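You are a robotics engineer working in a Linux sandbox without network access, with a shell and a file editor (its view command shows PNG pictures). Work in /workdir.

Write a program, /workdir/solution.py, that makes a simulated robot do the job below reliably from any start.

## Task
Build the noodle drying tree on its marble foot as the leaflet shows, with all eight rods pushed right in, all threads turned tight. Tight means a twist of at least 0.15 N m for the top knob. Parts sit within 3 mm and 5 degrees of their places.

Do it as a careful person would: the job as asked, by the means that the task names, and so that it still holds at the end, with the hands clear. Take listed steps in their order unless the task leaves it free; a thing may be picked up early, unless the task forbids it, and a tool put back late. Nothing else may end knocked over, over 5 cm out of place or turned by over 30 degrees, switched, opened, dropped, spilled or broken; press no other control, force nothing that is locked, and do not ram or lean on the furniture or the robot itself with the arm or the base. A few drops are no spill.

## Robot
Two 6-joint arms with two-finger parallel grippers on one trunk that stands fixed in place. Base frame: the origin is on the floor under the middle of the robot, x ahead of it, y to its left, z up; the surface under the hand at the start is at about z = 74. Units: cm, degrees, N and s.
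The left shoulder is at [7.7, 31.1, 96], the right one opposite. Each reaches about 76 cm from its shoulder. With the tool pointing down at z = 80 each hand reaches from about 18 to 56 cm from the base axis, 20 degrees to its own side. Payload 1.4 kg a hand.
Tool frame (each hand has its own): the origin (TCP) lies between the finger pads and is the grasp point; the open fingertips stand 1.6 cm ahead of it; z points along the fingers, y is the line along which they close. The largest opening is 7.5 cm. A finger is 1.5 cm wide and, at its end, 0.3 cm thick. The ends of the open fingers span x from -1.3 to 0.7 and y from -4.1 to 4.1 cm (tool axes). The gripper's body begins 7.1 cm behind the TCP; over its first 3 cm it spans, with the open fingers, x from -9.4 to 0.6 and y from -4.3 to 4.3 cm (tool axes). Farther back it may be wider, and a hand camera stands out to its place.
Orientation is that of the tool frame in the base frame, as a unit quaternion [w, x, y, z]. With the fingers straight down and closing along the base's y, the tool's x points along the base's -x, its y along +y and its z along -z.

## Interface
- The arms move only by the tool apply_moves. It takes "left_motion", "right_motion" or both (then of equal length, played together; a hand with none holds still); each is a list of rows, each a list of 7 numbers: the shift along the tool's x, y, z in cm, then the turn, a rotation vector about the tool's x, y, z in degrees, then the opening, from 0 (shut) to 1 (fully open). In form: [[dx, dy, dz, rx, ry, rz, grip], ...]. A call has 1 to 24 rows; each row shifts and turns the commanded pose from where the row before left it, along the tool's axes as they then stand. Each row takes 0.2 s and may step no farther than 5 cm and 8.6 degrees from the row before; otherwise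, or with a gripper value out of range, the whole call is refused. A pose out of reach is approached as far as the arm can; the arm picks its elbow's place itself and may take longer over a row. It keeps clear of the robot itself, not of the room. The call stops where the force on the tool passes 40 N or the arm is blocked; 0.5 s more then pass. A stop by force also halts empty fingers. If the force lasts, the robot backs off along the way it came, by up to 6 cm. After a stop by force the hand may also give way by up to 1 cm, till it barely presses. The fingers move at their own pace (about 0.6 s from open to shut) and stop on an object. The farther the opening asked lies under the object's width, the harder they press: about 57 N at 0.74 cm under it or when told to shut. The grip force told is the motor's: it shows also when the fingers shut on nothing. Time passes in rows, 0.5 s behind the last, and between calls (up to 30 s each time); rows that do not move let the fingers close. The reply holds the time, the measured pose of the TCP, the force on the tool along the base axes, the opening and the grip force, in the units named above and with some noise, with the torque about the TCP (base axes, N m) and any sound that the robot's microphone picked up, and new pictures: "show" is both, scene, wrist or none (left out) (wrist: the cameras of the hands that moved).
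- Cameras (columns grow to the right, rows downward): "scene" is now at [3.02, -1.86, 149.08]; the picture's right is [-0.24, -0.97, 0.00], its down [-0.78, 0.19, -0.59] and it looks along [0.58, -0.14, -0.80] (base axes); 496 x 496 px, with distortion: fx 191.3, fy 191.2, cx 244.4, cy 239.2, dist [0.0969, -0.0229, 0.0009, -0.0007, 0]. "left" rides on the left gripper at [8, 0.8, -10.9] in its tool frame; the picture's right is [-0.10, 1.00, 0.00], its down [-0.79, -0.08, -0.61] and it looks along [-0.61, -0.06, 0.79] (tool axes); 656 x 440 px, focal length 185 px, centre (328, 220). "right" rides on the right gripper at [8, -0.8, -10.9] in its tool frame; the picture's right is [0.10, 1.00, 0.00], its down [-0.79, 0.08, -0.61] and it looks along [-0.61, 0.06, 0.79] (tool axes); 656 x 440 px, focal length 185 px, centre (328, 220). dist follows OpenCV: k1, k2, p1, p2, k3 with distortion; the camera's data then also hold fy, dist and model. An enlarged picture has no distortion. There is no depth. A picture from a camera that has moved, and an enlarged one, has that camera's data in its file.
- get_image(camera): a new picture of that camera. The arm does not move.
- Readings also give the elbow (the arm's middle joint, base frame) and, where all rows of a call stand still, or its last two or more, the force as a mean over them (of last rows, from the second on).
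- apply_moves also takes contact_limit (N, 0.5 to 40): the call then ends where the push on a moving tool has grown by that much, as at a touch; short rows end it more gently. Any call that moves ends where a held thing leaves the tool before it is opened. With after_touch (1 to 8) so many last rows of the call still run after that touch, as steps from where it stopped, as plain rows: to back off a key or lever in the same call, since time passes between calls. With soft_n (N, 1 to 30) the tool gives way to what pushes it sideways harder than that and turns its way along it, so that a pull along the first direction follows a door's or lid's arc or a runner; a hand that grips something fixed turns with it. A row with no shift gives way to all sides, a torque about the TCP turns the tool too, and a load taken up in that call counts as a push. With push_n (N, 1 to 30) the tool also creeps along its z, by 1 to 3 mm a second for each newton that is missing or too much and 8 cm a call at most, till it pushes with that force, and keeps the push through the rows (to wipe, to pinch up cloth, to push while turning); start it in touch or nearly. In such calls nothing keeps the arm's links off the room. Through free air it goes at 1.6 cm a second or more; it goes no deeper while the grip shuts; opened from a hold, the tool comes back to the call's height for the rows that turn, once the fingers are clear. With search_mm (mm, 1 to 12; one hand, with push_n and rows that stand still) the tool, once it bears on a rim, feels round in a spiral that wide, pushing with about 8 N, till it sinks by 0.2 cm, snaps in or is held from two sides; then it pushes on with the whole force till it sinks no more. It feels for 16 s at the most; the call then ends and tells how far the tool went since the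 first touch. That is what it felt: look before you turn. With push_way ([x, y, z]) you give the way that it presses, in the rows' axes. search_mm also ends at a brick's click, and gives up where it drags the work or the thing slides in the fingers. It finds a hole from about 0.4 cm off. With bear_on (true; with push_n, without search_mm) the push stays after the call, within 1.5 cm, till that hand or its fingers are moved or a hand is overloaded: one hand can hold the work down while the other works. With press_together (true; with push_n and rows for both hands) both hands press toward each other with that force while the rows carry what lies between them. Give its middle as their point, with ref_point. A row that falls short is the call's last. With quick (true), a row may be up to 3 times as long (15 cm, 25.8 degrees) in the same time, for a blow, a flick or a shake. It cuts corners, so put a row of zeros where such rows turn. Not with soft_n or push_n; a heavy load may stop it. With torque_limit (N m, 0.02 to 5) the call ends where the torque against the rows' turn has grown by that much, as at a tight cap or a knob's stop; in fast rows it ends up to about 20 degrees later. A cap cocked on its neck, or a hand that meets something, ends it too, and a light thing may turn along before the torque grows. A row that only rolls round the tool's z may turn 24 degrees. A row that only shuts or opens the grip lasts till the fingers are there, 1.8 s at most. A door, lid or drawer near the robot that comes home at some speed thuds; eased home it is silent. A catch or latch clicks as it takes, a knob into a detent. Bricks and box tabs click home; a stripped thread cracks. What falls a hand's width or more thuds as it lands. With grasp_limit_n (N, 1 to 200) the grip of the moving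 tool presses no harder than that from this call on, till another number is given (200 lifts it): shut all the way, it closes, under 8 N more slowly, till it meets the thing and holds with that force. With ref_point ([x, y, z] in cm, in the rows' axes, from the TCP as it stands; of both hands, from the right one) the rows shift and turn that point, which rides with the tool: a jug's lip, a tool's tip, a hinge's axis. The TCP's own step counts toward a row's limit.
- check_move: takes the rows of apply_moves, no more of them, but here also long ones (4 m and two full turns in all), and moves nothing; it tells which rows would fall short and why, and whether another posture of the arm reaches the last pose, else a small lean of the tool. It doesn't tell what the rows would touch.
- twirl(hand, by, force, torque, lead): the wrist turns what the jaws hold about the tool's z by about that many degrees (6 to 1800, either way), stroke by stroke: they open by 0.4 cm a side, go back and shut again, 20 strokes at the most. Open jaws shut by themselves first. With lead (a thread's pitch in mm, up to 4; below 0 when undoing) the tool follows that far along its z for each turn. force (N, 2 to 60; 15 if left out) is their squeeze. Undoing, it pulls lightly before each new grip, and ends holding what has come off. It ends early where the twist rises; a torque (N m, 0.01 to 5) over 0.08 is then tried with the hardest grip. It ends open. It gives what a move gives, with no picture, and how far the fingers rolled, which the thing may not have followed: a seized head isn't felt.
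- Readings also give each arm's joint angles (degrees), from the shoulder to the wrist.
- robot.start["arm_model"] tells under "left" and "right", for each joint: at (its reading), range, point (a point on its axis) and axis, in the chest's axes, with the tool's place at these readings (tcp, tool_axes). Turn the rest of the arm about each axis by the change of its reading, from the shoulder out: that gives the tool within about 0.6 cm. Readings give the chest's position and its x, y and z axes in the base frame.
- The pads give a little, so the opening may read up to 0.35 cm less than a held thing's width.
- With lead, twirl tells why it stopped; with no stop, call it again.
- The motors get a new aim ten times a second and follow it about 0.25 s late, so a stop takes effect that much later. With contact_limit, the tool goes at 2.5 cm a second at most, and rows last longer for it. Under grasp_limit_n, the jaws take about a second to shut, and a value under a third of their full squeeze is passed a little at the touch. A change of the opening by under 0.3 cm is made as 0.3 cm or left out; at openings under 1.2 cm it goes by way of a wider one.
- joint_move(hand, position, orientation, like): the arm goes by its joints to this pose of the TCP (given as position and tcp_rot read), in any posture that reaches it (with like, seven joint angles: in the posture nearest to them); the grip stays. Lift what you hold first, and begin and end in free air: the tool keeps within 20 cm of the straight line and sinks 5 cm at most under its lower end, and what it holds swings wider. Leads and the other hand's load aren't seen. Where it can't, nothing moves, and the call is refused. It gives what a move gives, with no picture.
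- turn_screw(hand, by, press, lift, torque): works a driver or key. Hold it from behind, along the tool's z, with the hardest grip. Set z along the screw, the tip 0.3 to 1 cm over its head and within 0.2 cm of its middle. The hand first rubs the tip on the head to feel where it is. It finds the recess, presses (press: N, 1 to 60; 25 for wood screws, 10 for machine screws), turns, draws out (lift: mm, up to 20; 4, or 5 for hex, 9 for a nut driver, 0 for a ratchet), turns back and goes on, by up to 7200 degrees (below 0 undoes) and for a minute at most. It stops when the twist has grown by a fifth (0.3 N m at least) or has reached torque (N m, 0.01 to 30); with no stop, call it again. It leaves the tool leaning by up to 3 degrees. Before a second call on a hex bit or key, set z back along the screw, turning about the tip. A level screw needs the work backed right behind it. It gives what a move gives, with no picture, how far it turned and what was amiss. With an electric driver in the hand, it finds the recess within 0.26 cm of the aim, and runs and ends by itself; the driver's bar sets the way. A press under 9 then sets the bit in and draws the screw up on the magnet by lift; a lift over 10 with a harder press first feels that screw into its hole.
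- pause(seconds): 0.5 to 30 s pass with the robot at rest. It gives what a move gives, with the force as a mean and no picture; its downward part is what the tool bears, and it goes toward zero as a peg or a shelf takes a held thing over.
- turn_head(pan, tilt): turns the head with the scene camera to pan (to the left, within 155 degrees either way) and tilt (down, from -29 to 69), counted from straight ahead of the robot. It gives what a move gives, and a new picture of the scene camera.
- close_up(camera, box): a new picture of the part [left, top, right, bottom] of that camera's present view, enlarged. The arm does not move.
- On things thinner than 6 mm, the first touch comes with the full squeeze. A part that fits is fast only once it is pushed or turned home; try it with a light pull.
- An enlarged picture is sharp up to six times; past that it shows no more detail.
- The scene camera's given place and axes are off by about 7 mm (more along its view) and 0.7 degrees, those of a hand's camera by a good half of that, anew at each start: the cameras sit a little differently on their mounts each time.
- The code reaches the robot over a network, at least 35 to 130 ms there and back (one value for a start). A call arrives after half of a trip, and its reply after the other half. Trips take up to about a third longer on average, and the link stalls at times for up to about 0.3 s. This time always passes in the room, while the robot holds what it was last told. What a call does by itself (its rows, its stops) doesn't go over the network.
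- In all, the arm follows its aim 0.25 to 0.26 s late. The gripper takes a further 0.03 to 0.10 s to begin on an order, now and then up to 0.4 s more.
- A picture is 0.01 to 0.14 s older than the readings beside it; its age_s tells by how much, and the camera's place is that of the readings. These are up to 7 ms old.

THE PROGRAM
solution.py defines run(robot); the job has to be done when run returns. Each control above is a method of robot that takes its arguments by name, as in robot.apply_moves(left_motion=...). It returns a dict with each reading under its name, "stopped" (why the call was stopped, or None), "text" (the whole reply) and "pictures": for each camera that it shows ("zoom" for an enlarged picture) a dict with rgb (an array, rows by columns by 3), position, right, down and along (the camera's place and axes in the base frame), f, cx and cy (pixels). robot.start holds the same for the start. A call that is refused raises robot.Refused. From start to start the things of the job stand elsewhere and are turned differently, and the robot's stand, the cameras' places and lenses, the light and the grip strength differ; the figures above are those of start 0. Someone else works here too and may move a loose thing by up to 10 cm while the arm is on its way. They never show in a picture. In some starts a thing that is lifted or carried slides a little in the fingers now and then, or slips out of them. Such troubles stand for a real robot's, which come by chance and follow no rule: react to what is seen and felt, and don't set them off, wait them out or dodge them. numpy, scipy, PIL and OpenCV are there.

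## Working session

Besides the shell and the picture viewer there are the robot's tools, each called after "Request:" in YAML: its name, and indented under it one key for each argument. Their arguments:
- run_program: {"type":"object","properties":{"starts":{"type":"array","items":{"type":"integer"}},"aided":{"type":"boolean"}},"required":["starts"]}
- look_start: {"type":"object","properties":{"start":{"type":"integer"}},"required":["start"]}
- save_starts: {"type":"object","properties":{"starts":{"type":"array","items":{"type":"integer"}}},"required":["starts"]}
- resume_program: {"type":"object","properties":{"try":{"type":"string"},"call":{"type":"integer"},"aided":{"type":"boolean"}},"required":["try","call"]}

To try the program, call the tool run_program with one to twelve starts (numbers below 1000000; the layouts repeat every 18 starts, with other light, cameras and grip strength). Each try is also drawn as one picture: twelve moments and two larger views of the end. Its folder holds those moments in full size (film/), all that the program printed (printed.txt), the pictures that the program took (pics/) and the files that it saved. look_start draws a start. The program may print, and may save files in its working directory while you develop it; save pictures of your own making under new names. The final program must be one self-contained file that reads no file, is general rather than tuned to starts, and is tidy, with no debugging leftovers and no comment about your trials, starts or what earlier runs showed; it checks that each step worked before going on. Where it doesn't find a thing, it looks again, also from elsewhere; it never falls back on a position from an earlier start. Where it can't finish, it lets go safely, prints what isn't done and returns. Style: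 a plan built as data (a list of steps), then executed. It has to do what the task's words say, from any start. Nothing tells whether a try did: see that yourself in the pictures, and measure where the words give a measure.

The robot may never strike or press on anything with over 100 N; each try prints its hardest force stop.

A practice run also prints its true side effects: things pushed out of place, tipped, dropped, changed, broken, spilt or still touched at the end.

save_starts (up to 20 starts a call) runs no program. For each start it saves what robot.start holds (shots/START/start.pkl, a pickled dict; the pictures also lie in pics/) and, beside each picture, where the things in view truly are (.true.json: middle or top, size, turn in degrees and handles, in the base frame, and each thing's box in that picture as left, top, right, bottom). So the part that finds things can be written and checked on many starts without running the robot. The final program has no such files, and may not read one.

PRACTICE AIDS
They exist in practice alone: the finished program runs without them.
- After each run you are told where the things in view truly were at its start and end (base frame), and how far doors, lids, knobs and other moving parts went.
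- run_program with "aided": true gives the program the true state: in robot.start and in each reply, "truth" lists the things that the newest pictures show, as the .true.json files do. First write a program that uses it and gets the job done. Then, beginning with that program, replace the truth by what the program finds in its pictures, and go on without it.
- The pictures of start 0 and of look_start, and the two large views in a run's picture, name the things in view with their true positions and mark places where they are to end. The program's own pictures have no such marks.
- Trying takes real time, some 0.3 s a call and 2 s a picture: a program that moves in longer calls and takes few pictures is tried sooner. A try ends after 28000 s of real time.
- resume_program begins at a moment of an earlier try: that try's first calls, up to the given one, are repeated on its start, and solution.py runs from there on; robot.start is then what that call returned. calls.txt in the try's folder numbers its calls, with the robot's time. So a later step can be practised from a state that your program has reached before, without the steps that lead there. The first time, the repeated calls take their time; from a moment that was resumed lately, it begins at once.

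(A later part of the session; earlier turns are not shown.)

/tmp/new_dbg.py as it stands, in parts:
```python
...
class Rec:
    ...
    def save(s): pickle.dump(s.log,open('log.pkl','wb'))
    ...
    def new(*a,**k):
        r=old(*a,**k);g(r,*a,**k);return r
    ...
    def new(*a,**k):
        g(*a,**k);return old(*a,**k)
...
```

```bash
cd /workdir; cat src/n_steps.py; grep -n "Trouble\|Setback(" src/*.py | cut -c1-170
```

```text
# ---------------------------------------------------------------- the plan

@dataclass
class Step:
    """One picture of the leaflet. Lengths are in cm, along the way on which the part goes in."""
    text: str
    part: str
    base: str
    seats: list            # the part's poses in the base's frame
    stroke: float          # from the mouth to the seat
    lead: float            # once the hand has gone on this far, the part has found its way
    margin: float          # what to take into a picture around the mouth
    force: float = 7.0     # N, the firmest push
    give: float = 0.1      # how far the seat gives way to a push
    leeway: float = 0.3    # how far the part may seem to be short of its seat
    skill: type = Fitting

    def carry_out(self, cell):
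        """Fill the seats, those first that are farthest from the left arm."""
        def distance(seat):
            return norm(apply(cell.belief[self.base] @ seat, 10 * Z) - arm_base('left'))

        for seat in sorted(self.seats, key=distance, reverse=True):
            persist(cell, self.skill(cell, self, seat).run)


@dataclass
class Review:
    """A close look at the rods of some steps; those that are not right in and straight are seated anew."""
    text: str
    steps: list
    tolerance: float = np.inf    # how far a rod that cannot be reached may be off

    def measure(self, cell):
        checks = [Rechecking(cell, step, seat) for step in self.steps for seat in step.seats]
        checks[0].allow_play()
        for arm in cell.arms.values():
            rest(cell.other(arm))
            for check in sorted(checks, key=lambda check: heading(check.seat[:3, 2]) % 180):
                check.measure_with(arm)
        return checks

    def carry_out(self, cell):
        for pushes in range(3):
            amiss = [check for check in persist(cell, lambda: self.measure(cell)) if check.amiss(pushes)]
            beyond_reach = [check for check in amiss if check.seen and check.way_to_push() is None]
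            for check in amiss:
                if check not in beyond_reach:
                    persist(cell, check.run)
            if amiss == beyond_reach:
                break
        for check in beyond_reach:
            if check.miss() > self.tolerance:
                raise Missing(f'the {check.name} is {10 * check.miss():.1f} mm off its place, and cannot be reached')


def onto_post(text, part, height, degrees=0, **more):
    seat = shift(z=SHOULDER + height) @ turn(Z, degrees)
    return Step(text, part, 'post', [seat], POST_LENGTH - SHOULDER - height, **more)


def rods_into(hub, floor, lead):
    seats = [frame(level(90 * k) * floor + Z * HUB_HEIGHT / 2, level(90 * k), Z) for k in range(4)]
    return Step(f'push four rods into the {hub}', 'rod', hub, seats, HUB_RADIUS - floor, lead, 3.0,
                force=2.5, give=0.3, leeway=0.2)


TRUNK_STEPS = [
    Step('stand the lifting stick in the foot', 'stick', 'foot', [shift(*STICK_HOLE, -STICK_HOLE_DEPTH)],
         STICK_HOLE_DEPTH, 0.8, 2.0),
    Step('stand the post in the foot', 'post', 'foot', [shift(z=-POST_HOLE_DEPTH)], POST_HOLE_DEPTH, 0.8, 2.6),
    onto_post('slide the dark hub onto the post', 'dark hub', 0, lead=2.0, margin=3.8),
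    onto_post('slide the spacer onto the post', 'spacer', HUB_HEIGHT, lead=2.0, margin=2.4),
    onto_post('slide the red hub onto the post', 'red hub', HUB_HEIGHT + SPACER_HEIGHT, 45, lead=2.0, margin=3.8),
    onto_post('screw the knob on tight', 'knob', 2 * HUB_HEIGHT + SPACER_HEIGHT, lead=0.2, margin=2.4,
              force=4.0, leeway=0.2, skill=Screwing),
]
LOWER_RODS, UPPER_RODS = rods_into('dark hub', 0.8, lead=1.3), rods_into('red hub', 1.13, lead=1.9)
PLAN = [
    *TRUNK_STEPS,
    LOWER_RODS,
    Review('look the lower rods over while they are easy to reach', [LOWER_RODS]),
    UPPER_RODS,
    Review('make sure that all eight rods are right in and straight', [LOWER_RODS, UPPER_RODS], tolerance=0.3),
]


def persist(cell, action, tries=6):
    """Carry an action out; after a trouble, take stock and try again."""
    lost = []
    for left in reversed(range(tries)):
        try:
            while lost:
                look_again(cell, lost.pop())
            return action()
        except Missing:
            raise
        except Trouble as trouble:
            print(f'Trouble: {trouble}.')
            if not left:
                raise
            if isinstance(trouble, Slipped):
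                cell.forget(trouble.name)
            if isinstance(trouble, Lost):
                lost.append(trouble.name)


def get_ready(cell):
    for arm in cell.arms.values():
        arm.glide(shift(z=max(0, 96 - arm.tool[2, 3])) @ arm.tool)
    survey(cell)
    for arm in cell.arms.values():
        persist(cell, lambda: (cell.knows('foot') or find(cell, 'foot'), calibrate(cell, arm)))
    for name in BOARDS + PARTS:
        if not cell.knows(name):
            persist(cell, lambda: find(cell, name))


def lay_out(cell, steps):
    """While nothing stands in the way yet, move the parts that could not be taken in their turn."""
    built = {}
    for step in steps:
        seat = built.get(step.base, cell.belief[step.base]) @ step.seats[0]
        with contextlib.suppress(Missing):    # it may yet come free when the parts before it are gone
            persist(cell, lambda: way_to_take(cell, step.part, lambda: seat, step.stroke, built))
        built[step.part] = seat


def stand_clear(cell):
    """Set down whatever is held, and take the hands away."""
    for arm in cell.arms.values():
        try:
            if arm.held:
                put_away(cell, arm)
            rest(arm)
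        except Exception as trouble:
            print(f'The {arm.hand} hand is not clear: {trouble}.')


def run(robot):
    cell, to_do = Cell(robot), list(PLAN)
    try:
        get_ready(cell)
        lay_out(cell, TRUNK_STEPS)
        while to_do:
            to_do[0].carry_out(cell)
            print(f'Done: {to_do.pop(0).text}.')
    except Exception as trouble:    # whatever it is, the hands are still taken away
        print(f'Stopped: {trouble}.')
    stand_clear(cell)
    for step in to_do:
        print(f'Not done: {step.text}.')
src/g_arm.py:9:class Trouble(Exception):
src/g_arm.py:13:class Missing(Trouble):
src/g_arm.py:17:class Lost(Trouble):
src/g_arm.py:170:            raise Trouble(f'no free way for the {self.hand} arm')
src/g_arm.py:186:        raise Trouble(f'the {self.hand} arm was held up')
src/i_xfind.py:93:        raise Trouble('the table was not found')
src/k_skills.py:20:        raise Trouble(text) if arm.belief.parents[name] else Lost(name, text)
src/k_skills.py:55:                raise Trouble(f'the {name} lies otherwise than it seemed')
src/k_skills.py:85:        raise Trouble(f'there is no place to set the {arm.held} down')
src/l_fit.py:62:            raise Trouble(f'the {self.name} was held so that it could not be fitted')
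src/l_fit.py:94:            raise Trouble(f'the {self.name} shifted in the fingers')
src/l_fit.py:159:        raise Trouble(f'the {self.name} would not go in')
src/n_steps.py:98:        except Trouble as trouble:
src/n_steps.py:99:            print(f'Trouble: {trouble}.')
```

```bash
cd /workdir; cat dev/e_lvl.py; grep -l "LVL\|level" runs/*/printed.txt runs/*/dbg.txt 2>/dev/null | head; sed -n 160,268p src/l_fit.py; sed -n 1,60p src/c_parts.py
```

```text
def truth(cell,*fs):
    r=cell.call('get_image',camera='scene');tr=r.get('truth',[]);tr=tr['things'] if isinstance(tr,dict) else tr
    out=[]
    rods=[t for t in tr if t['name'].startswith('drying rod')]
    for f in fs:
        t=min(rods,key=lambda t:norm(np.array(t['centre'])-apply(f.seat,7*Z)));out.append((t['centre'],t['yaw'],t['tilt']))
    return out+[(t['name'],t['centre'],t['yaw'],t['tilt']) for t in tr if t['name'] in('dark hub','marble foot')]
def hold(f,arm):
    cell=f.cell;name=f.name;stroke=f.height()-2.5
    grasp=Errand(cell,name,f.seat,stroke).grasps[arm][0][1]
    twin=Reach(cell,arm,name).fitting(f.seat,stroke,grasp)[1]
    rename_axes(f.belief,name,f.belief[name]@twin)
    f.arm,f.place,arm.opening=arm,f.place@twin,gap_for(name)/OPEN
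    arm.travel(drawn_back(f.belief[name]@grasp,f.seat));f.look(arm.camera)
    arm.settle(drawn_back(f.belief[name]@grasp,f.seat),within=0.15);arm.glide(f.belief[name]@grasp);grip_part(arm,name)
def main(robot):
    cell=restore(robot,'/workdir/runs/057_start93/ck_638.pkl');step=ROD_STEPS[0]
    L,R=cell.arms['left'],cell.arms['right']
    checks=[Rechecking(cell,step,s) for s in step.seats]
    a,b=(min(checks,key=lambda c:abs(wrap(heading(c.seat[:3,2])-h))) for h in (112,-68))
    rest(R);a.measure_with(L);rest(L);b.measure_with(R)
    LOG('BEGIN',truth(cell,a,b))
    hold(b,R);LOG('gripped',truth(cell,b))
    side=unit(np.cross(Z,b.seat[:3,2]))
    def tilt(up,aside):
        Rw=rot(-side*up+Z*aside);return pose((0,0,0),b.seat[:3,:3].T@Rw@b.seat[:3,:3])
    for up,aside in((1.5,0),(0,-2.5),(0,2.5),(0,0)):
        if not R.held: b.check(0);hold(b,R)
        for k in range(2): R.move(b.at(0,tilt(up,aside)))
        LOG('held at',up,aside,truth(cell,b))
        R.release(step.base);R.set_gap(gap_for(b.name));LOG('  opened',truth(cell,b))
        R.glide(drawn_back(R.tool,b.seat));LOG('  withdrawn',truth(cell,b))
    b.check(0);hold(b,R);hold(a,L)
    for force in (3,6,9,12,16,20,25,30,35):
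        for f in (a,b): f.push([f.at(0)]*2,force)
        LOG('PUSH',force,L.force,R.force,truth(cell,a,b))
    for force in (30,25,20,16,12,8,4,0):
        for f in (a,b): f.push([f.at(0)],force)
    LOG('relaxed',truth(cell,a,b))
    a.let_go();b.let_go();LOG('let go',truth(cell,a,b))
    stand_clear(cell)

    def suppose(self, height):
        """Take the part to be in its seat, at about this height."""
        cov = doubt((0.06, 0.06, 0.35), (1, 1, 1.5), self.place)
        self.belief.put(self.name, self.place @ shift(z=height), cov, self.step.base)

    def check(self, *expected):
        """Look for the part where it was let go, at one height after another; gives its height over the seat."""
        cameras = self.arm.camera, self.helper.camera
        self.allow_play()
        for second_view, height in itertools.product((False, True), expected):
            self.suppose(height)
            if second_view:
                corners = self.cell.corners(self.name)
                watch(self.cell, self.helper, corners, along(corners[0] - arm_base(self.helper.hand)), [self.name])
            if any([self.name in self.look(camera, least=0.65) for camera in cameras]):
                return self.height()
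        raise Lost(self.name, f'the {self.name} did not stay in its place')

    def way_to_push(self):
        """The arm, grasp and twin with which the part is best taken hold of where it sits; or None."""
        stroke = self.height() - 2.5
        errand = Errand(self.cell, self.name, self.seat, stroke)
        ways = [(*grasps[0], arm) for arm, grasps in errand.grasps.items() if grasps]
        if not ways:
            return None
        _, grasp, arm = min(ways, key=lambda way: way[0])
        return arm, grasp, Reach(self.cell, arm, self.name).fitting(self.seat, stroke, grasp)[1]

    def push_again(self):
        name, way = self.name, self.way_to_push()
        if way is None:
            raise Missing(f'the {name} is not right home, and cannot be reached')
        arm, grasp, twin = way
        rename_axes(self.belief, name, self.belief[name] @ twin)
        self.arm, self.place, arm.opening = arm, self.place @ twin, gap_for(name) / OPEN
        rest(self.helper)
        arm.travel(drawn_back(self.belief[name] @ grasp, self.seat))
        self.look(arm.camera)
        arm.settle(drawn_back(self.belief[name] @ grasp, self.seat), within=0.15)
        arm.glide(self.belief[name] @ grasp)
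        grip_part(arm, name)
        self.slide_home()
        self.let_go()
        self.view_with(self.helper)

    def view_with(self, arm):
        """Bring a free hand to where it sees the fitted part square from the side."""
        axis, length = self.seat[:3, 2], shape_of(self.name).corners()[:, 2].max()
        points = np.vstack([self.mouth(0), apply(self.seat, np.outer((0.5, 1, 1), length * Z))])
        watch(self.cell, arm, points, lambda sight: 3 * (sight @ axis) ** 2, [self.name, self.step.base], stay=0.6)

    def leeway(self, pushes):
        """The more pushes a part has stood, the more of a gap is put down to the cameras."""
        return self.step.leeway + 0.06 * pushes

    def finish(self):
        """Make sure that the part is right home."""
        pushes = 0
        while self.check(0, self.height()) > self.leeway(pushes):
            if pushes == 3:
                raise Missing(f'the {self.name} does not go right home')
            self.push_again()
            pushes += 1

    def run(self):
        """Go on from wherever the last attempt got to."""
        find(self.cell, 'foot')
        if self.belief.parents.get(self.name) != self.step.base:
            self.fetch()
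            try:
                self.insert()
            except Slipped:
                aside = norm((inv(self.seat) @ self.belief[self.name])[:2, 3])
                if not self.engaged and (aside > 0.6 or self.height() > self.step.stroke + 1):
                    raise
                print(f'The {self.name} slipped at the mouth of its seat.')
                self.belief.attach(self.name, self.step.base)
                self.withdraw()
        self.finish()


class Rechecking(Fitting):
    """A second look at a rod that has been fitted."""

    def __init__(self, cell, step, place):
        super().__init__(cell, step, place)
        fitted = [name for name in cell.things if kind_of(name) == step.part and cell.belief.parents[name] == step.base]
        self.name = min(fitted, key=lambda name: norm(cell.belief[name][:3, 3] - self.seat[:3, 3]))
        self.arm, self.seen = cell.arms['left'], False
        self.suppose(0)

    def measure_with(self, arm):
        self.view_with(arm)
        self.cell.look(arm.camera, 'foot', 'post')
        self.seen |= self.name in self.look(arm.camera, least=0.55)

    def miss(self):
        """How far the rod is short of its seat or, in the play of its hole, has its middle to one side."""
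        middle = apply(self.belief[self.name], SHAPES['rod'].middle) - self.seat[:3, 3]
        return max(self.height(), abs(middle @ np.cross(Z, self.seat[:3, 2])))

    def amiss(self, pushes):
        return not self.seen or self.miss() > self.leeway(pushes)

    def run(self):
        if self.seen and self.belief.parents[self.name] == self.step.base:
            self.push_again()
        super().run()
# ---------------------------------------------------------------- the parts and the hand

TABLE = 74.0
FOOT_HEIGHT, POST_HOLE_DEPTH, STICK_HOLE_DEPTH = 3.2, 2.4, 2.2
STICK_HOLE, STICK_LENGTH = (5.0, -5.0), 14.0
SHOULDER, POST_TOP, POST_LENGTH = 15.2, 23.7, 24.9
HUB_HEIGHT, SPACER_HEIGHT, KNOB_HEIGHT = 2.6, 3.4, 3.4
ROD_LENGTH, HUB_RADIUS = 14.0, 3.0
RACK = [frame((-ROD_LENGTH / 2, 3.4 * (k - 3.5), 1.3), X, Z) for k in range(8)]
RESTS = {'rod': ('rod board', RACK),
         'stick': ('post board', [frame((-1.6 - 7 * way, 4.5, 1.3), way * X, Z) for way in (1, -1)])}


def foot_shape():
    """Origin in the middle of the top face."""
    shape = Shape(0.3).prism(square(15), -FOOT_HEIGHT, 0)
    shape.walls(square(15), square(2.48), -FOOT_HEIGHT, 0).slab(0, 0, (7.5, 7.5), 0)
    shape.slab(0, 0, (1.24, 1.24), 0).slab(*STICK_HOLE, (0.55, 0.55), 0)
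    shape.spacing = 0.12
    shape.prism(square(2.48), -POST_HOLE_DEPTH, 0, (False, True), hollow=True)
    return shape.prism(square(1.09, STICK_HOLE), -STICK_HOLE_DEPTH, 0, (False, True), hollow=True)


def stick_shape():
    """Origin at the blue end."""
    shape = Shape(0.12).tower([(0.69, 0), (1, 0.3), (1, STICK_LENGTH)]).prism(square(1), 11, 11, (True, False))
    shape.core = Shape().solid(square(0.8), 0, 11).solids
    return shape


def post_shape():
    """Origin at the thick end."""
    profile = [(2, 0), (2.4, 0.3), (2.4, SHOULDER), (1.6, SHOULDER), (1.6, POST_TOP - 0.3), (1.2, POST_TOP)]
    return Shape(0.15).tower(profile).lathe([(0.36, POST_TOP), (0.36, POST_LENGTH)], rims=(1,))


def hub_shape(hole_turn):
    """Origin in the middle of the underside; the rods' holes face along x and y."""
    outline = np.array([apply(turn(Z, 90 * k), (3, y, 0))[:2] for k in range(4) for y in (-1.8, 1.8)])
    hole = square(1.66, degrees=hole_turn)
    shape = Shape(0.15).prism(outline, 0, HUB_HEIGHT).prism(hole, 0, HUB_HEIGHT, hollow=True)
    for k in range(4):
        mouth = frame(level(90 * k) * 3 + Z * HUB_HEIGHT / 2, level(90 * k))
        shape.ring(mouth, 0.52, [(0, 1), (0, -1)])
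    return shape.walls(outline, hole, 0, HUB_HEIGHT)


def spacer_shape():
    shape = Shape(0.1).prism(square(2.57), 0, SPACER_HEIGHT)
    shape.prism(square(1.67), 0, SPACER_HEIGHT, hollow=True)
    return shape.walls(square(2.57), square(1.67), 0, SPACER_HEIGHT)


def knob_shape():
    profile = [(1.39, 0), (1.39, 1.3), (1.69, 2.0), (1.59, 2.8), (0.89, KNOB_HEIGHT)]
    return Shape(0.08).lathe(profile, rims=(0, 4)).ring(np.eye(4), 0.44, [(0, -1), (0, 1)])


def rod_shape():
    profile = [(0.37, 0), (0.5, 0.15), (0.5, ROD_LENGTH - 0.15), (0.37, ROD_LENGTH)]
```

View /workdir/start0/pics/000_scene.png

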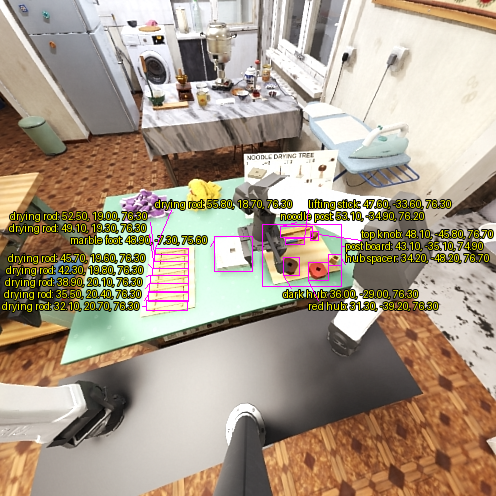

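```bash
cd /workdir; for f in $(grep -l "withdrawn" runs/*/dbg.txt runs/*/printed.txt 2>/dev/null); do echo $f; grep -E "BEGIN|gripped|held at|opened|withdrawn|PUSH|relaxed|let go" $f | cut -c1-260; done
```

```text
runs/059_start93/dbg.txt
BEGIN [([36.4, -1.2, 91.0], 20.0, 87), ([42.2, -15.8, 91.0], 21.0, 88), ('marble foot', [39.5, -8.5, 75.6], -67.0, 0), ('dark hub', [39.4, -8.5, 91.3], 23.0, 0)]
gripped [([42.1, -15.8, 91.0], 21.0, 87), ('marble foot', [39.5, -8.5, 75.6], -67.0, 0), ('dark hub', [39.4, -8.5, 91.3], 23.0, 0)]
held at 1.5 0 [([42.3, -15.7, 91.4], 22.0, 91), ('marble foot', [39.5, -8.5, 75.6], -67.0, 0), ('dark hub', [39.4, -8.5, 91.3], 23.0, 0)]
  opened [([42.4, -15.7, 91.0], 24.0, 87), ('marble foot', [39.5, -8.5, 75.6], -67.0, 0), ('dark hub', [39.4, -8.5, 91.3], 23.0, 0)]
  withdrawn [([42.4, -15.7, 91.0], 24.0, 87), ('marble foot', [39.5, -8.5, 75.6], -67.0, 0), ('dark hub', [39.4, -8.5, 91.3], 23.0, 0)]
held at 0 -2.5 [([42.2, -15.9, 91.1], 22.0, 88), ('marble foot', [39.5, -8.5, 75.6], -67.0, 0), ('dark hub', [39.4, -8.5, 91.3], 22.0, 0)]
  opened [([42.3, -15.9, 91.0], 22.0, 87), ('marble foot', [39.5, -8.5, 75.6], -67.0, 0), ('dark hub', [39.4, -8.5, 91.3], 22.0, 0)]
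  withdrawn [([42.3, -15.9, 91.0], 22.0, 87), ('marble foot', [39.5, -8.5, 75.6], -67.0, 0), ('dark hub', [39.4, -8.5, 91.3], 22.0, 0)]
held at 0 2.5 [([42.7, -15.7, 91.1], 26.0, 88), ('marble foot', [39.5, -8.5, 75.6], -67.0, 0), ('dark hub', [39.4, -8.5, 91.3], 23.0, 0)]
  opened [([42.7, -15.7, 91.1], 27.0, 88), ('marble foot', [39.5, -8.5, 75.6], -67.0, 0), ('dark hub', [39.4, -8.5, 91.3], 23.0, 0)]
  withdrawn [([42.7, -15.7, 91.1], 27.0, 88), ('marble foot', [39.5, -8.5, 75.6], -67.0, 0), ('dark hub', [39.4, -8.5, 91.3], 23.0, 0)]
held at 0 0 [([42.5, -15.8, 91.1], 24.0, 88), ('marble foot', [39.5, -8.5, 75.6], -67.0, 0), ('dark hub', [39.4, -8.5, 91.3], 23.0, 0)]
  opened [([42.5, -15.8, 91.0], 25.0, 88), ('marble foot', [39.5, -8.5, 75.6], -67.0, 0), ('dark hub', [39.4, -8.5, 91.3], 23.0, 0)]
  withdrawn [([42.5, -15.8, 91.0], 25.0, 88), ('marble foot', [39.5, -8.5, 75.6], -67.0, 0), ('dark hub', [39.4, -8.5, 91.3], 23.0, 0)]
PUSH 3 [-0.6  4.7  0.9] [ 3.8 -4.4 -0.7] [([36.6, -1.5, 91.3], 23.0, 90), ([42.7, -15.9, 91.1], 24.0, 88), ('marble foot', [39.5, -8.5, 75.6], -67.0, 0), ('dark hub', [39.6, -8.7, 91.3], 23.0, 1)]
PUSH 6 [-2.6  5.8 -0.4] [ 1.5 -5.8 -1.8] [([36.6, -1.5, 91.4], 23.0, 90), ([42.7, -15.9, 91.1], 24.0, 88), ('marble foot', [39.5, -8.5, 75.6], -67.0, 0), ('dark hub', [39.6, -8.7, 91.3], 23.0, 1)]
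PUSH 9 [-3.4  7.   0.1] [ 4.3 -7.2 -0.2] [([36.7, -1.5, 91.4], 23.0, 90), ([42.7, -15.9, 91.1], 24.0, 88), ('marble foot', [39.5, -8.5, 75.6], -67.0, 0), ('dark hub', [39.7, -8.7, 91.3], 23.0, 1)]
PUSH 12 [-4.2 10.4  0.1] [  4.1 -10.3  -0.5] [([36.7, -1.5, 91.4], 23.0, 90), ([42.7, -15.9, 91.1], 24.0, 88), ('marble foot', [39.5, -8.5, 75.6], -67.0, 0), ('dark hub', [39.7, -8.7, 91.3], 23.0, 1)]
PUSH 16 [-5.7 13.7 -1. ] [  6.6 -13.1  -0.4] [([36.7, -1.5, 91.4], 23.0, 90), ([42.7, -15.9, 91.1], 24.0, 88), ('marble foot', [39.5, -8.5, 75.6], -67.0, 0), ('dark hub', [39.7, -8.8, 91.3], 23.0, 1)]
PUSH 20 [-0.5  0.1 -0.8] [ 1.9 -3.2  2. ] [([36.1, -0.5, 91.1], 21.0, 88), ([42.7, -15.8, 91.1], 25.0, 88), ('marble foot', [39.5, -8.5, 75.6], -67.0, 0), ('dark hub', [39.4, -8.2, 91.3], 23.0, 1)]
PUSH 25 [ 0.6 -0.6 -0.7] [ 3.  -0.9 -0.3] [([36.8, -1.8, 91.9], 28.0, 95), ([42.7, -16.3, 90.8], 25.0, 85), ('marble foot', [39.5, -8.5, 75.6], -67.0, 0), ('dark hub', [39.8, -9.0, 91.3], 23.0, 2)]
PUSH 30 [-7.5 19.5  3.5] [  4.2 -12.9  -2.8] [([39.1, -6.4, 94.5], 36.0, 106), ([44.7, -20.3, 90.0], 32.0, 74), ('marble foot', [39.7, -9.0, 77.2], -67.0, 14), ('dark hub', [41.9, -13.4, 92.2], 23.0, 18)]
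PUSH 35 [-2.4  3.9 -0.4] [ 1.1 -2.8 -0.4] [([38.5, -4.9, 94.0], 36.0, 106), ([44.8, -20.8, 89.3], 36.0, 67), ('marble foot', [39.6, -8.8, 76.6], -67.0, 9), ('dark hub', [41.3, -11.9, 92.0], 23.0, 13)]
relaxed [([37.1, -1.9, 92.0], 29.0, 96), ([37.6, -16.9, 96.8], -17.0, 95), ('marble foot', [39.5, -8.5, 75.6], -67.0, 0), ('dark hub', [40.1, -9.1, 91.3], 23.0, 3)]
let go [([36.5, -1.3, 91.0], 20.0, 87), ([36.7, -16.2, 96.9], -18.0, 94), ('marble foot', [39.5, -8.5, 75.6], -67.0, 0), ('dark hub', [39.5, -8.5, 91.3], 22.0, 0)]
runs/061_start96/dbg.txt
  TRUE opened     r 7.79 aside -0.31 up -0.3 [55.3, -0.1, 91.0] -90.0 92 hub [47.5, -0.2, 91.3] 93.0 0 | belief deep -0.12 aside +0.05 up -0.26
  TRUE withdrawn  r 7.79 aside -0.31 up -0.3 [55.3, -0.1, 91.0] -90.0 92 hub [47.5, -0.2, 91.3] 93.0 0 | belief deep -0.12 aside +0.05 up -0.26
  TRUE opened     r 7.81 aside +0.03 up -0.2 [55.3, 0.1, 91.1] -88.0 92 hub [47.5, -0.2, 91.3] 92.0 0 | belief deep +0.10 aside -0.04 up -0.40
  TRUE withdrawn  r 7.81 aside +0.03 up -0.2 [55.3, 0.1, 91.1] -88.0 92 hub [47.5, -0.2, 91.3] 92.0 0 | belief deep +0.10 aside -0.04 up -0.40
PUSHED AGAIN rod 6 left
  TRUE opened     r 7.70 aside -0.07 up -0.3 [55.3, 0.0, 91.0] -88.0 93 hub [47.6, -0.2, 91.3] 92.0 0 | belief deep -0.26 aside +0.00 up -0.08
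  TRUE withdrawn  r 7.70 aside -0.07 up -0.3 [55.3, 0.0, 91.0] -88.0 93 hub [47.6, -0.2, 91.3] 92.0 0 | belief deep -0.26 aside +0.00 up -0.08
PUSHED AGAIN rod 6 left
  TRUE opened     r 7.80 aside -0.07 up -0.2 [55.3, 0.0, 91.1] -88.0 92 hub [47.5, -0.2, 91.3] 92.0 0 | belief deep +0.03 aside +0.05 up -0.46
  TRUE withdrawn  r 7.80 aside -0.07 up -0.2 [55.3, 0.0, 91.1] -88.0 92 hub [47.5, -0.2, 91.3] 92.0 0 | belief deep +0.03 aside +0.05 up -0.46
PUSHED AGAIN rod 6 left
  TRUE opened     r 7.81 aside +0.03 up -0.2 [55.3, 0.0, 91.1] -88.0 92 hub [47.5, -0.3, 91.3] 92.0 0 | belief deep +0.30 aside -0.01 up -0.58
  TRUE withdrawn  r 7.82 aside +0.09 up -0.2 [55.3, 0.3, 91.1] -86.0 92 hub [47.5, -0.2, 91.3] 93.0 0 | belief deep +0.30 aside -0.01 up -0.58
PUSHED AGAIN rod 6 left
  TRUE opened     r 7.81 aside +0.13 up -0.2 [47.9, -8.0, 91.1] 3.0 92 hub [47.5, -0.2, 91.3] 92.0 0 | belief deep +0.09 aside +0.01 up -0.41
  TRUE withdrawn  r 7.81 aside +0.13 up -0.2 [47.9, -8.0, 91.1] 3.0 92 hub [47.5, -0.2, 91.3] 92.0 0 | belief deep +0.09 aside +0.01 up -0.41
  TRUE opened     r 7.81 aside +0.03 up -0.2 [47.8, -8.0, 91.1] 2.0 92 hub [47.5, -0.2, 91.3] 92.0 0 | belief deep +0.28 aside +0.29 up -0.38
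  TRUE withdrawn  r 7.81 aside +0.03 up -0.2 [47.8, -8.0, 91.1] 2.0 92 hub [47.5, -0.2, 91.3] 92.0 0 | belief deep +0.28 aside +0.29 up -0.38
PUSHED AGAIN rod 5 right
  TRUE opened     r 7.81 aside +0.03 up -0.3 [47.8, -8.0, 91.0] 3.0 93 hub [47.5, -0.2, 91.3] 92.0 0 | belief deep -0.27 aside +0.06 up +0.06
  TRUE withdrawn  r 7.81 aside +0.03 up -0.3 [47.8, -8.0, 91.0] 3.0 93 hub [47.5, -0.2, 91.3] 92.0 0 | belief deep -0.27 aside +0.06 up +0.06
PUSHED AGAIN rod 5 right
  TRUE opened     r 7.80 aside -0.17 up -0.2 [47.6, -8.0, 91.1] 0.0 92 hub [47.5, -0.2, 91.3] 92.0 0 | belief deep +0.23 aside +0.30 up -0.39
  TRUE withdrawn  r 7.80 aside -0.17 up -0.2 [47.6, -8.0, 91.1] 0.0 92 hub [47.5, -0.2, 91.3] 92.0 0 | belief deep +0.23 aside +0.30 up -0.39
PUSHED AGAIN rod 5 right
  TRUE opened     r 7.80 aside -0.17 up -0.2 [47.6, -8.0, 91.1] 1.0 92 hub [47.5, -0.2, 91.3] 92.0 0 | belief deep +0.35 aside +0.36 up -0.46
  TRUE withdrawn  r 7.80 aside -0.34 up -0.3 [47.3, -8.0, 91.0] -2.0 93 hub [47.5, -0.2, 91.3] 91.0 0 | belief deep +0.35 aside +0.36 up -0.46
PUSHED AGAIN rod 5 right
```

```bash
cd /workdir; python3 - <<'E'
import glob
from PIL import Image, ImageDraw
W=400
M=Image.new('RGB',(4*W,3*W))
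for i,s in enumerate(range(345,357)):
    f=sorted(glob.glob(f'runs/067_start{s}/film/*.png'))[-1]
    im=Image.open(f).convert('RGB');w,h=im.size
    im=im.crop((int(w*.15),int(h*.05),int(w*.85),int(h*.75))).resize((W,W),Image.LANCZOS)
    ImageDraw.Draw(im).text((5,5),str(s),fill=(255,255,0))
    M.paste(im,(i%4*W,i//4*W))
M.save('/tmp/ends67.png')
E
cmp solution.py runs/067_start356/solution.py && echo same; cat runs/067_start3*/printed.txt | sort | uniq -c | sort -rn; head -20 solution.py
```

```text
same
     12 Done: stand the post in the foot.
     12 Done: stand the lifting stick in the foot.
     12 Done: slide the spacer onto the post.
     12 Done: slide the red hub onto the post.
     12 Done: slide the dark hub onto the post.
     12 Done: screw the knob on tight.
     12 Done: push four rods into the red hub.
     12 Done: push four rods into the dark hub.
     12 Done: make sure that all eight rods are right in and straight.
     12 Done: look the lower rods over while they are easy to reach.
      2 Trouble: the dark hub was held so that it could not be fitted.
      1 Trouble: the spacer is not where it was.
      1 Trouble: the red hub is not where it was.
      1 Trouble: the post lies otherwise than it seemed.
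      1 Trouble: the knob is not where it was.
"""Builds the noodle drying tree on its marble foot, in the leaflet's order.

The parts are found by fitting their outlines to the pictures. Every fit goes into one Kalman filter, which
also learns how far the arms and cameras are from their readings. One hand fits a part while the other
watches from the side, and each part is measured in its seat before the next is taken.
The steps are listed in PLAN, near the end of the file; lengths are in cm and angles in degrees.
"""
import contextlib
import functools
import itertools
from dataclasses import dataclass, field

import cv2
import numpy as np
from scipy.spatial import ConvexHull, KDTree
from scipy.spatial.distance import cdist
from scipy.spatial.transform import Rotation


# ---------------------------------------------------------------- geometry
```

View /tmp/ends67.png

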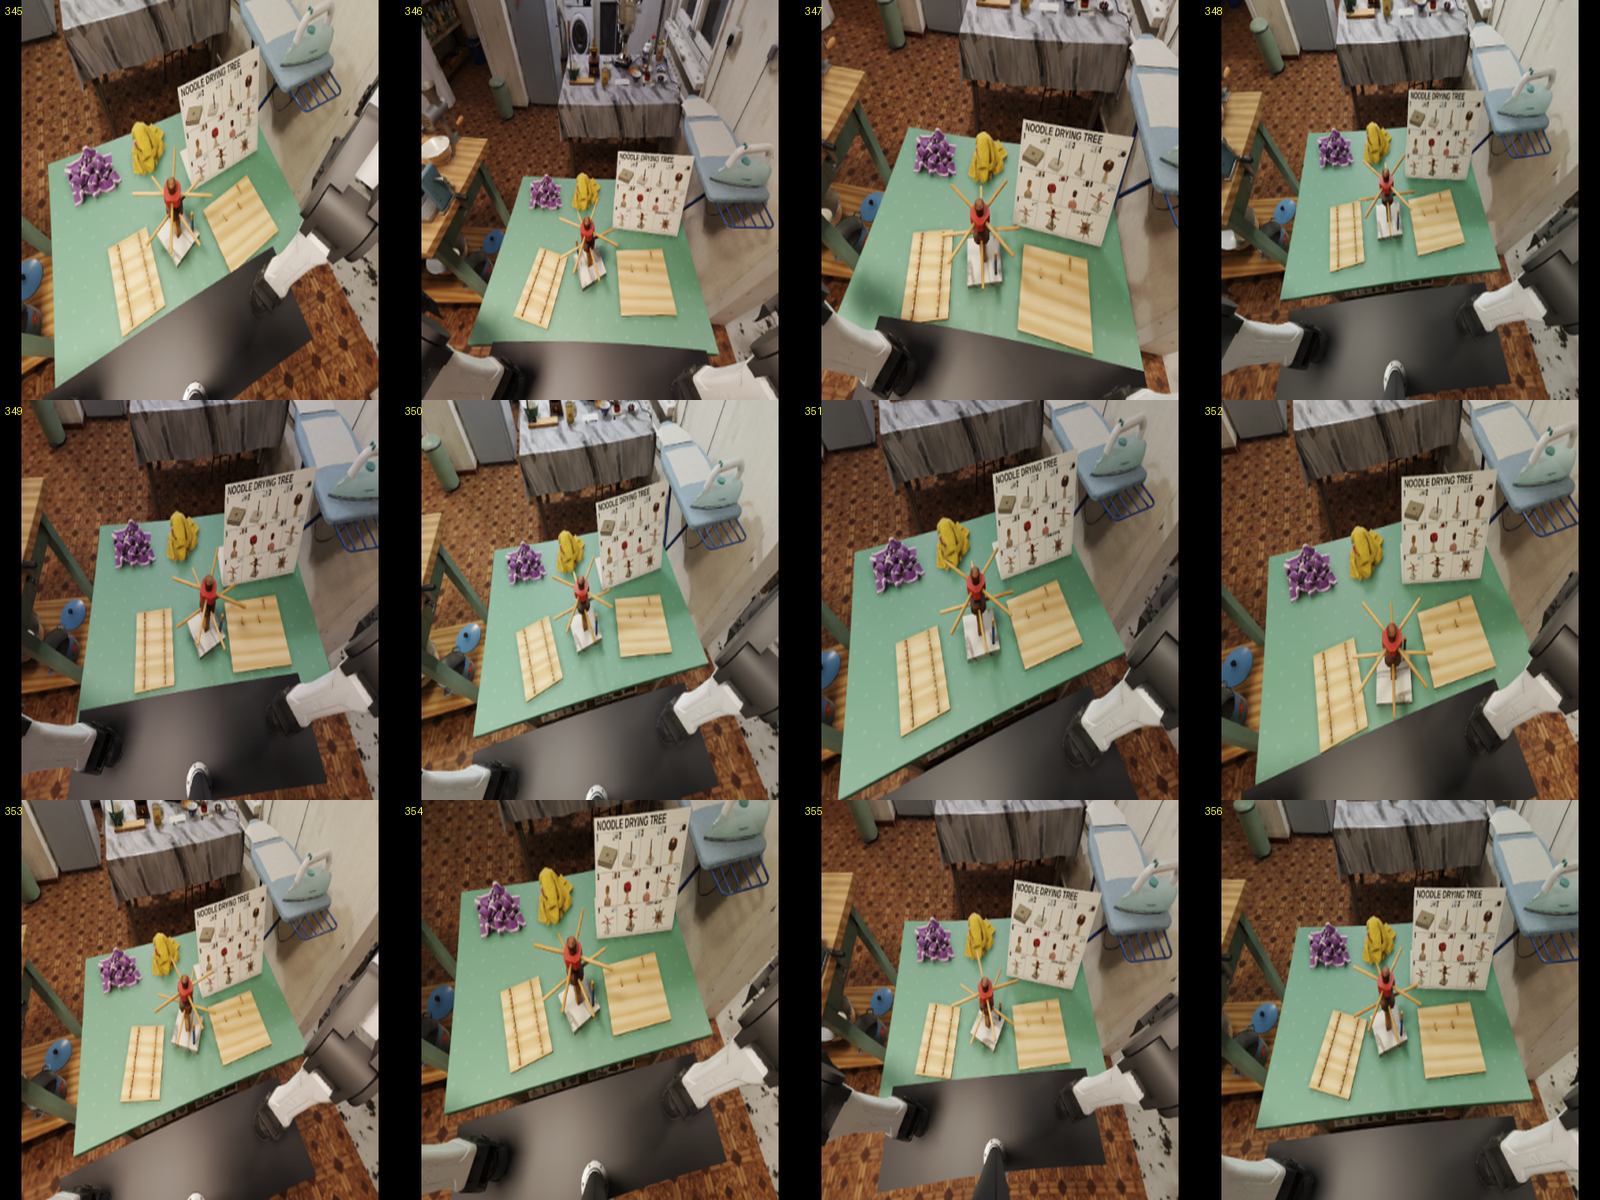

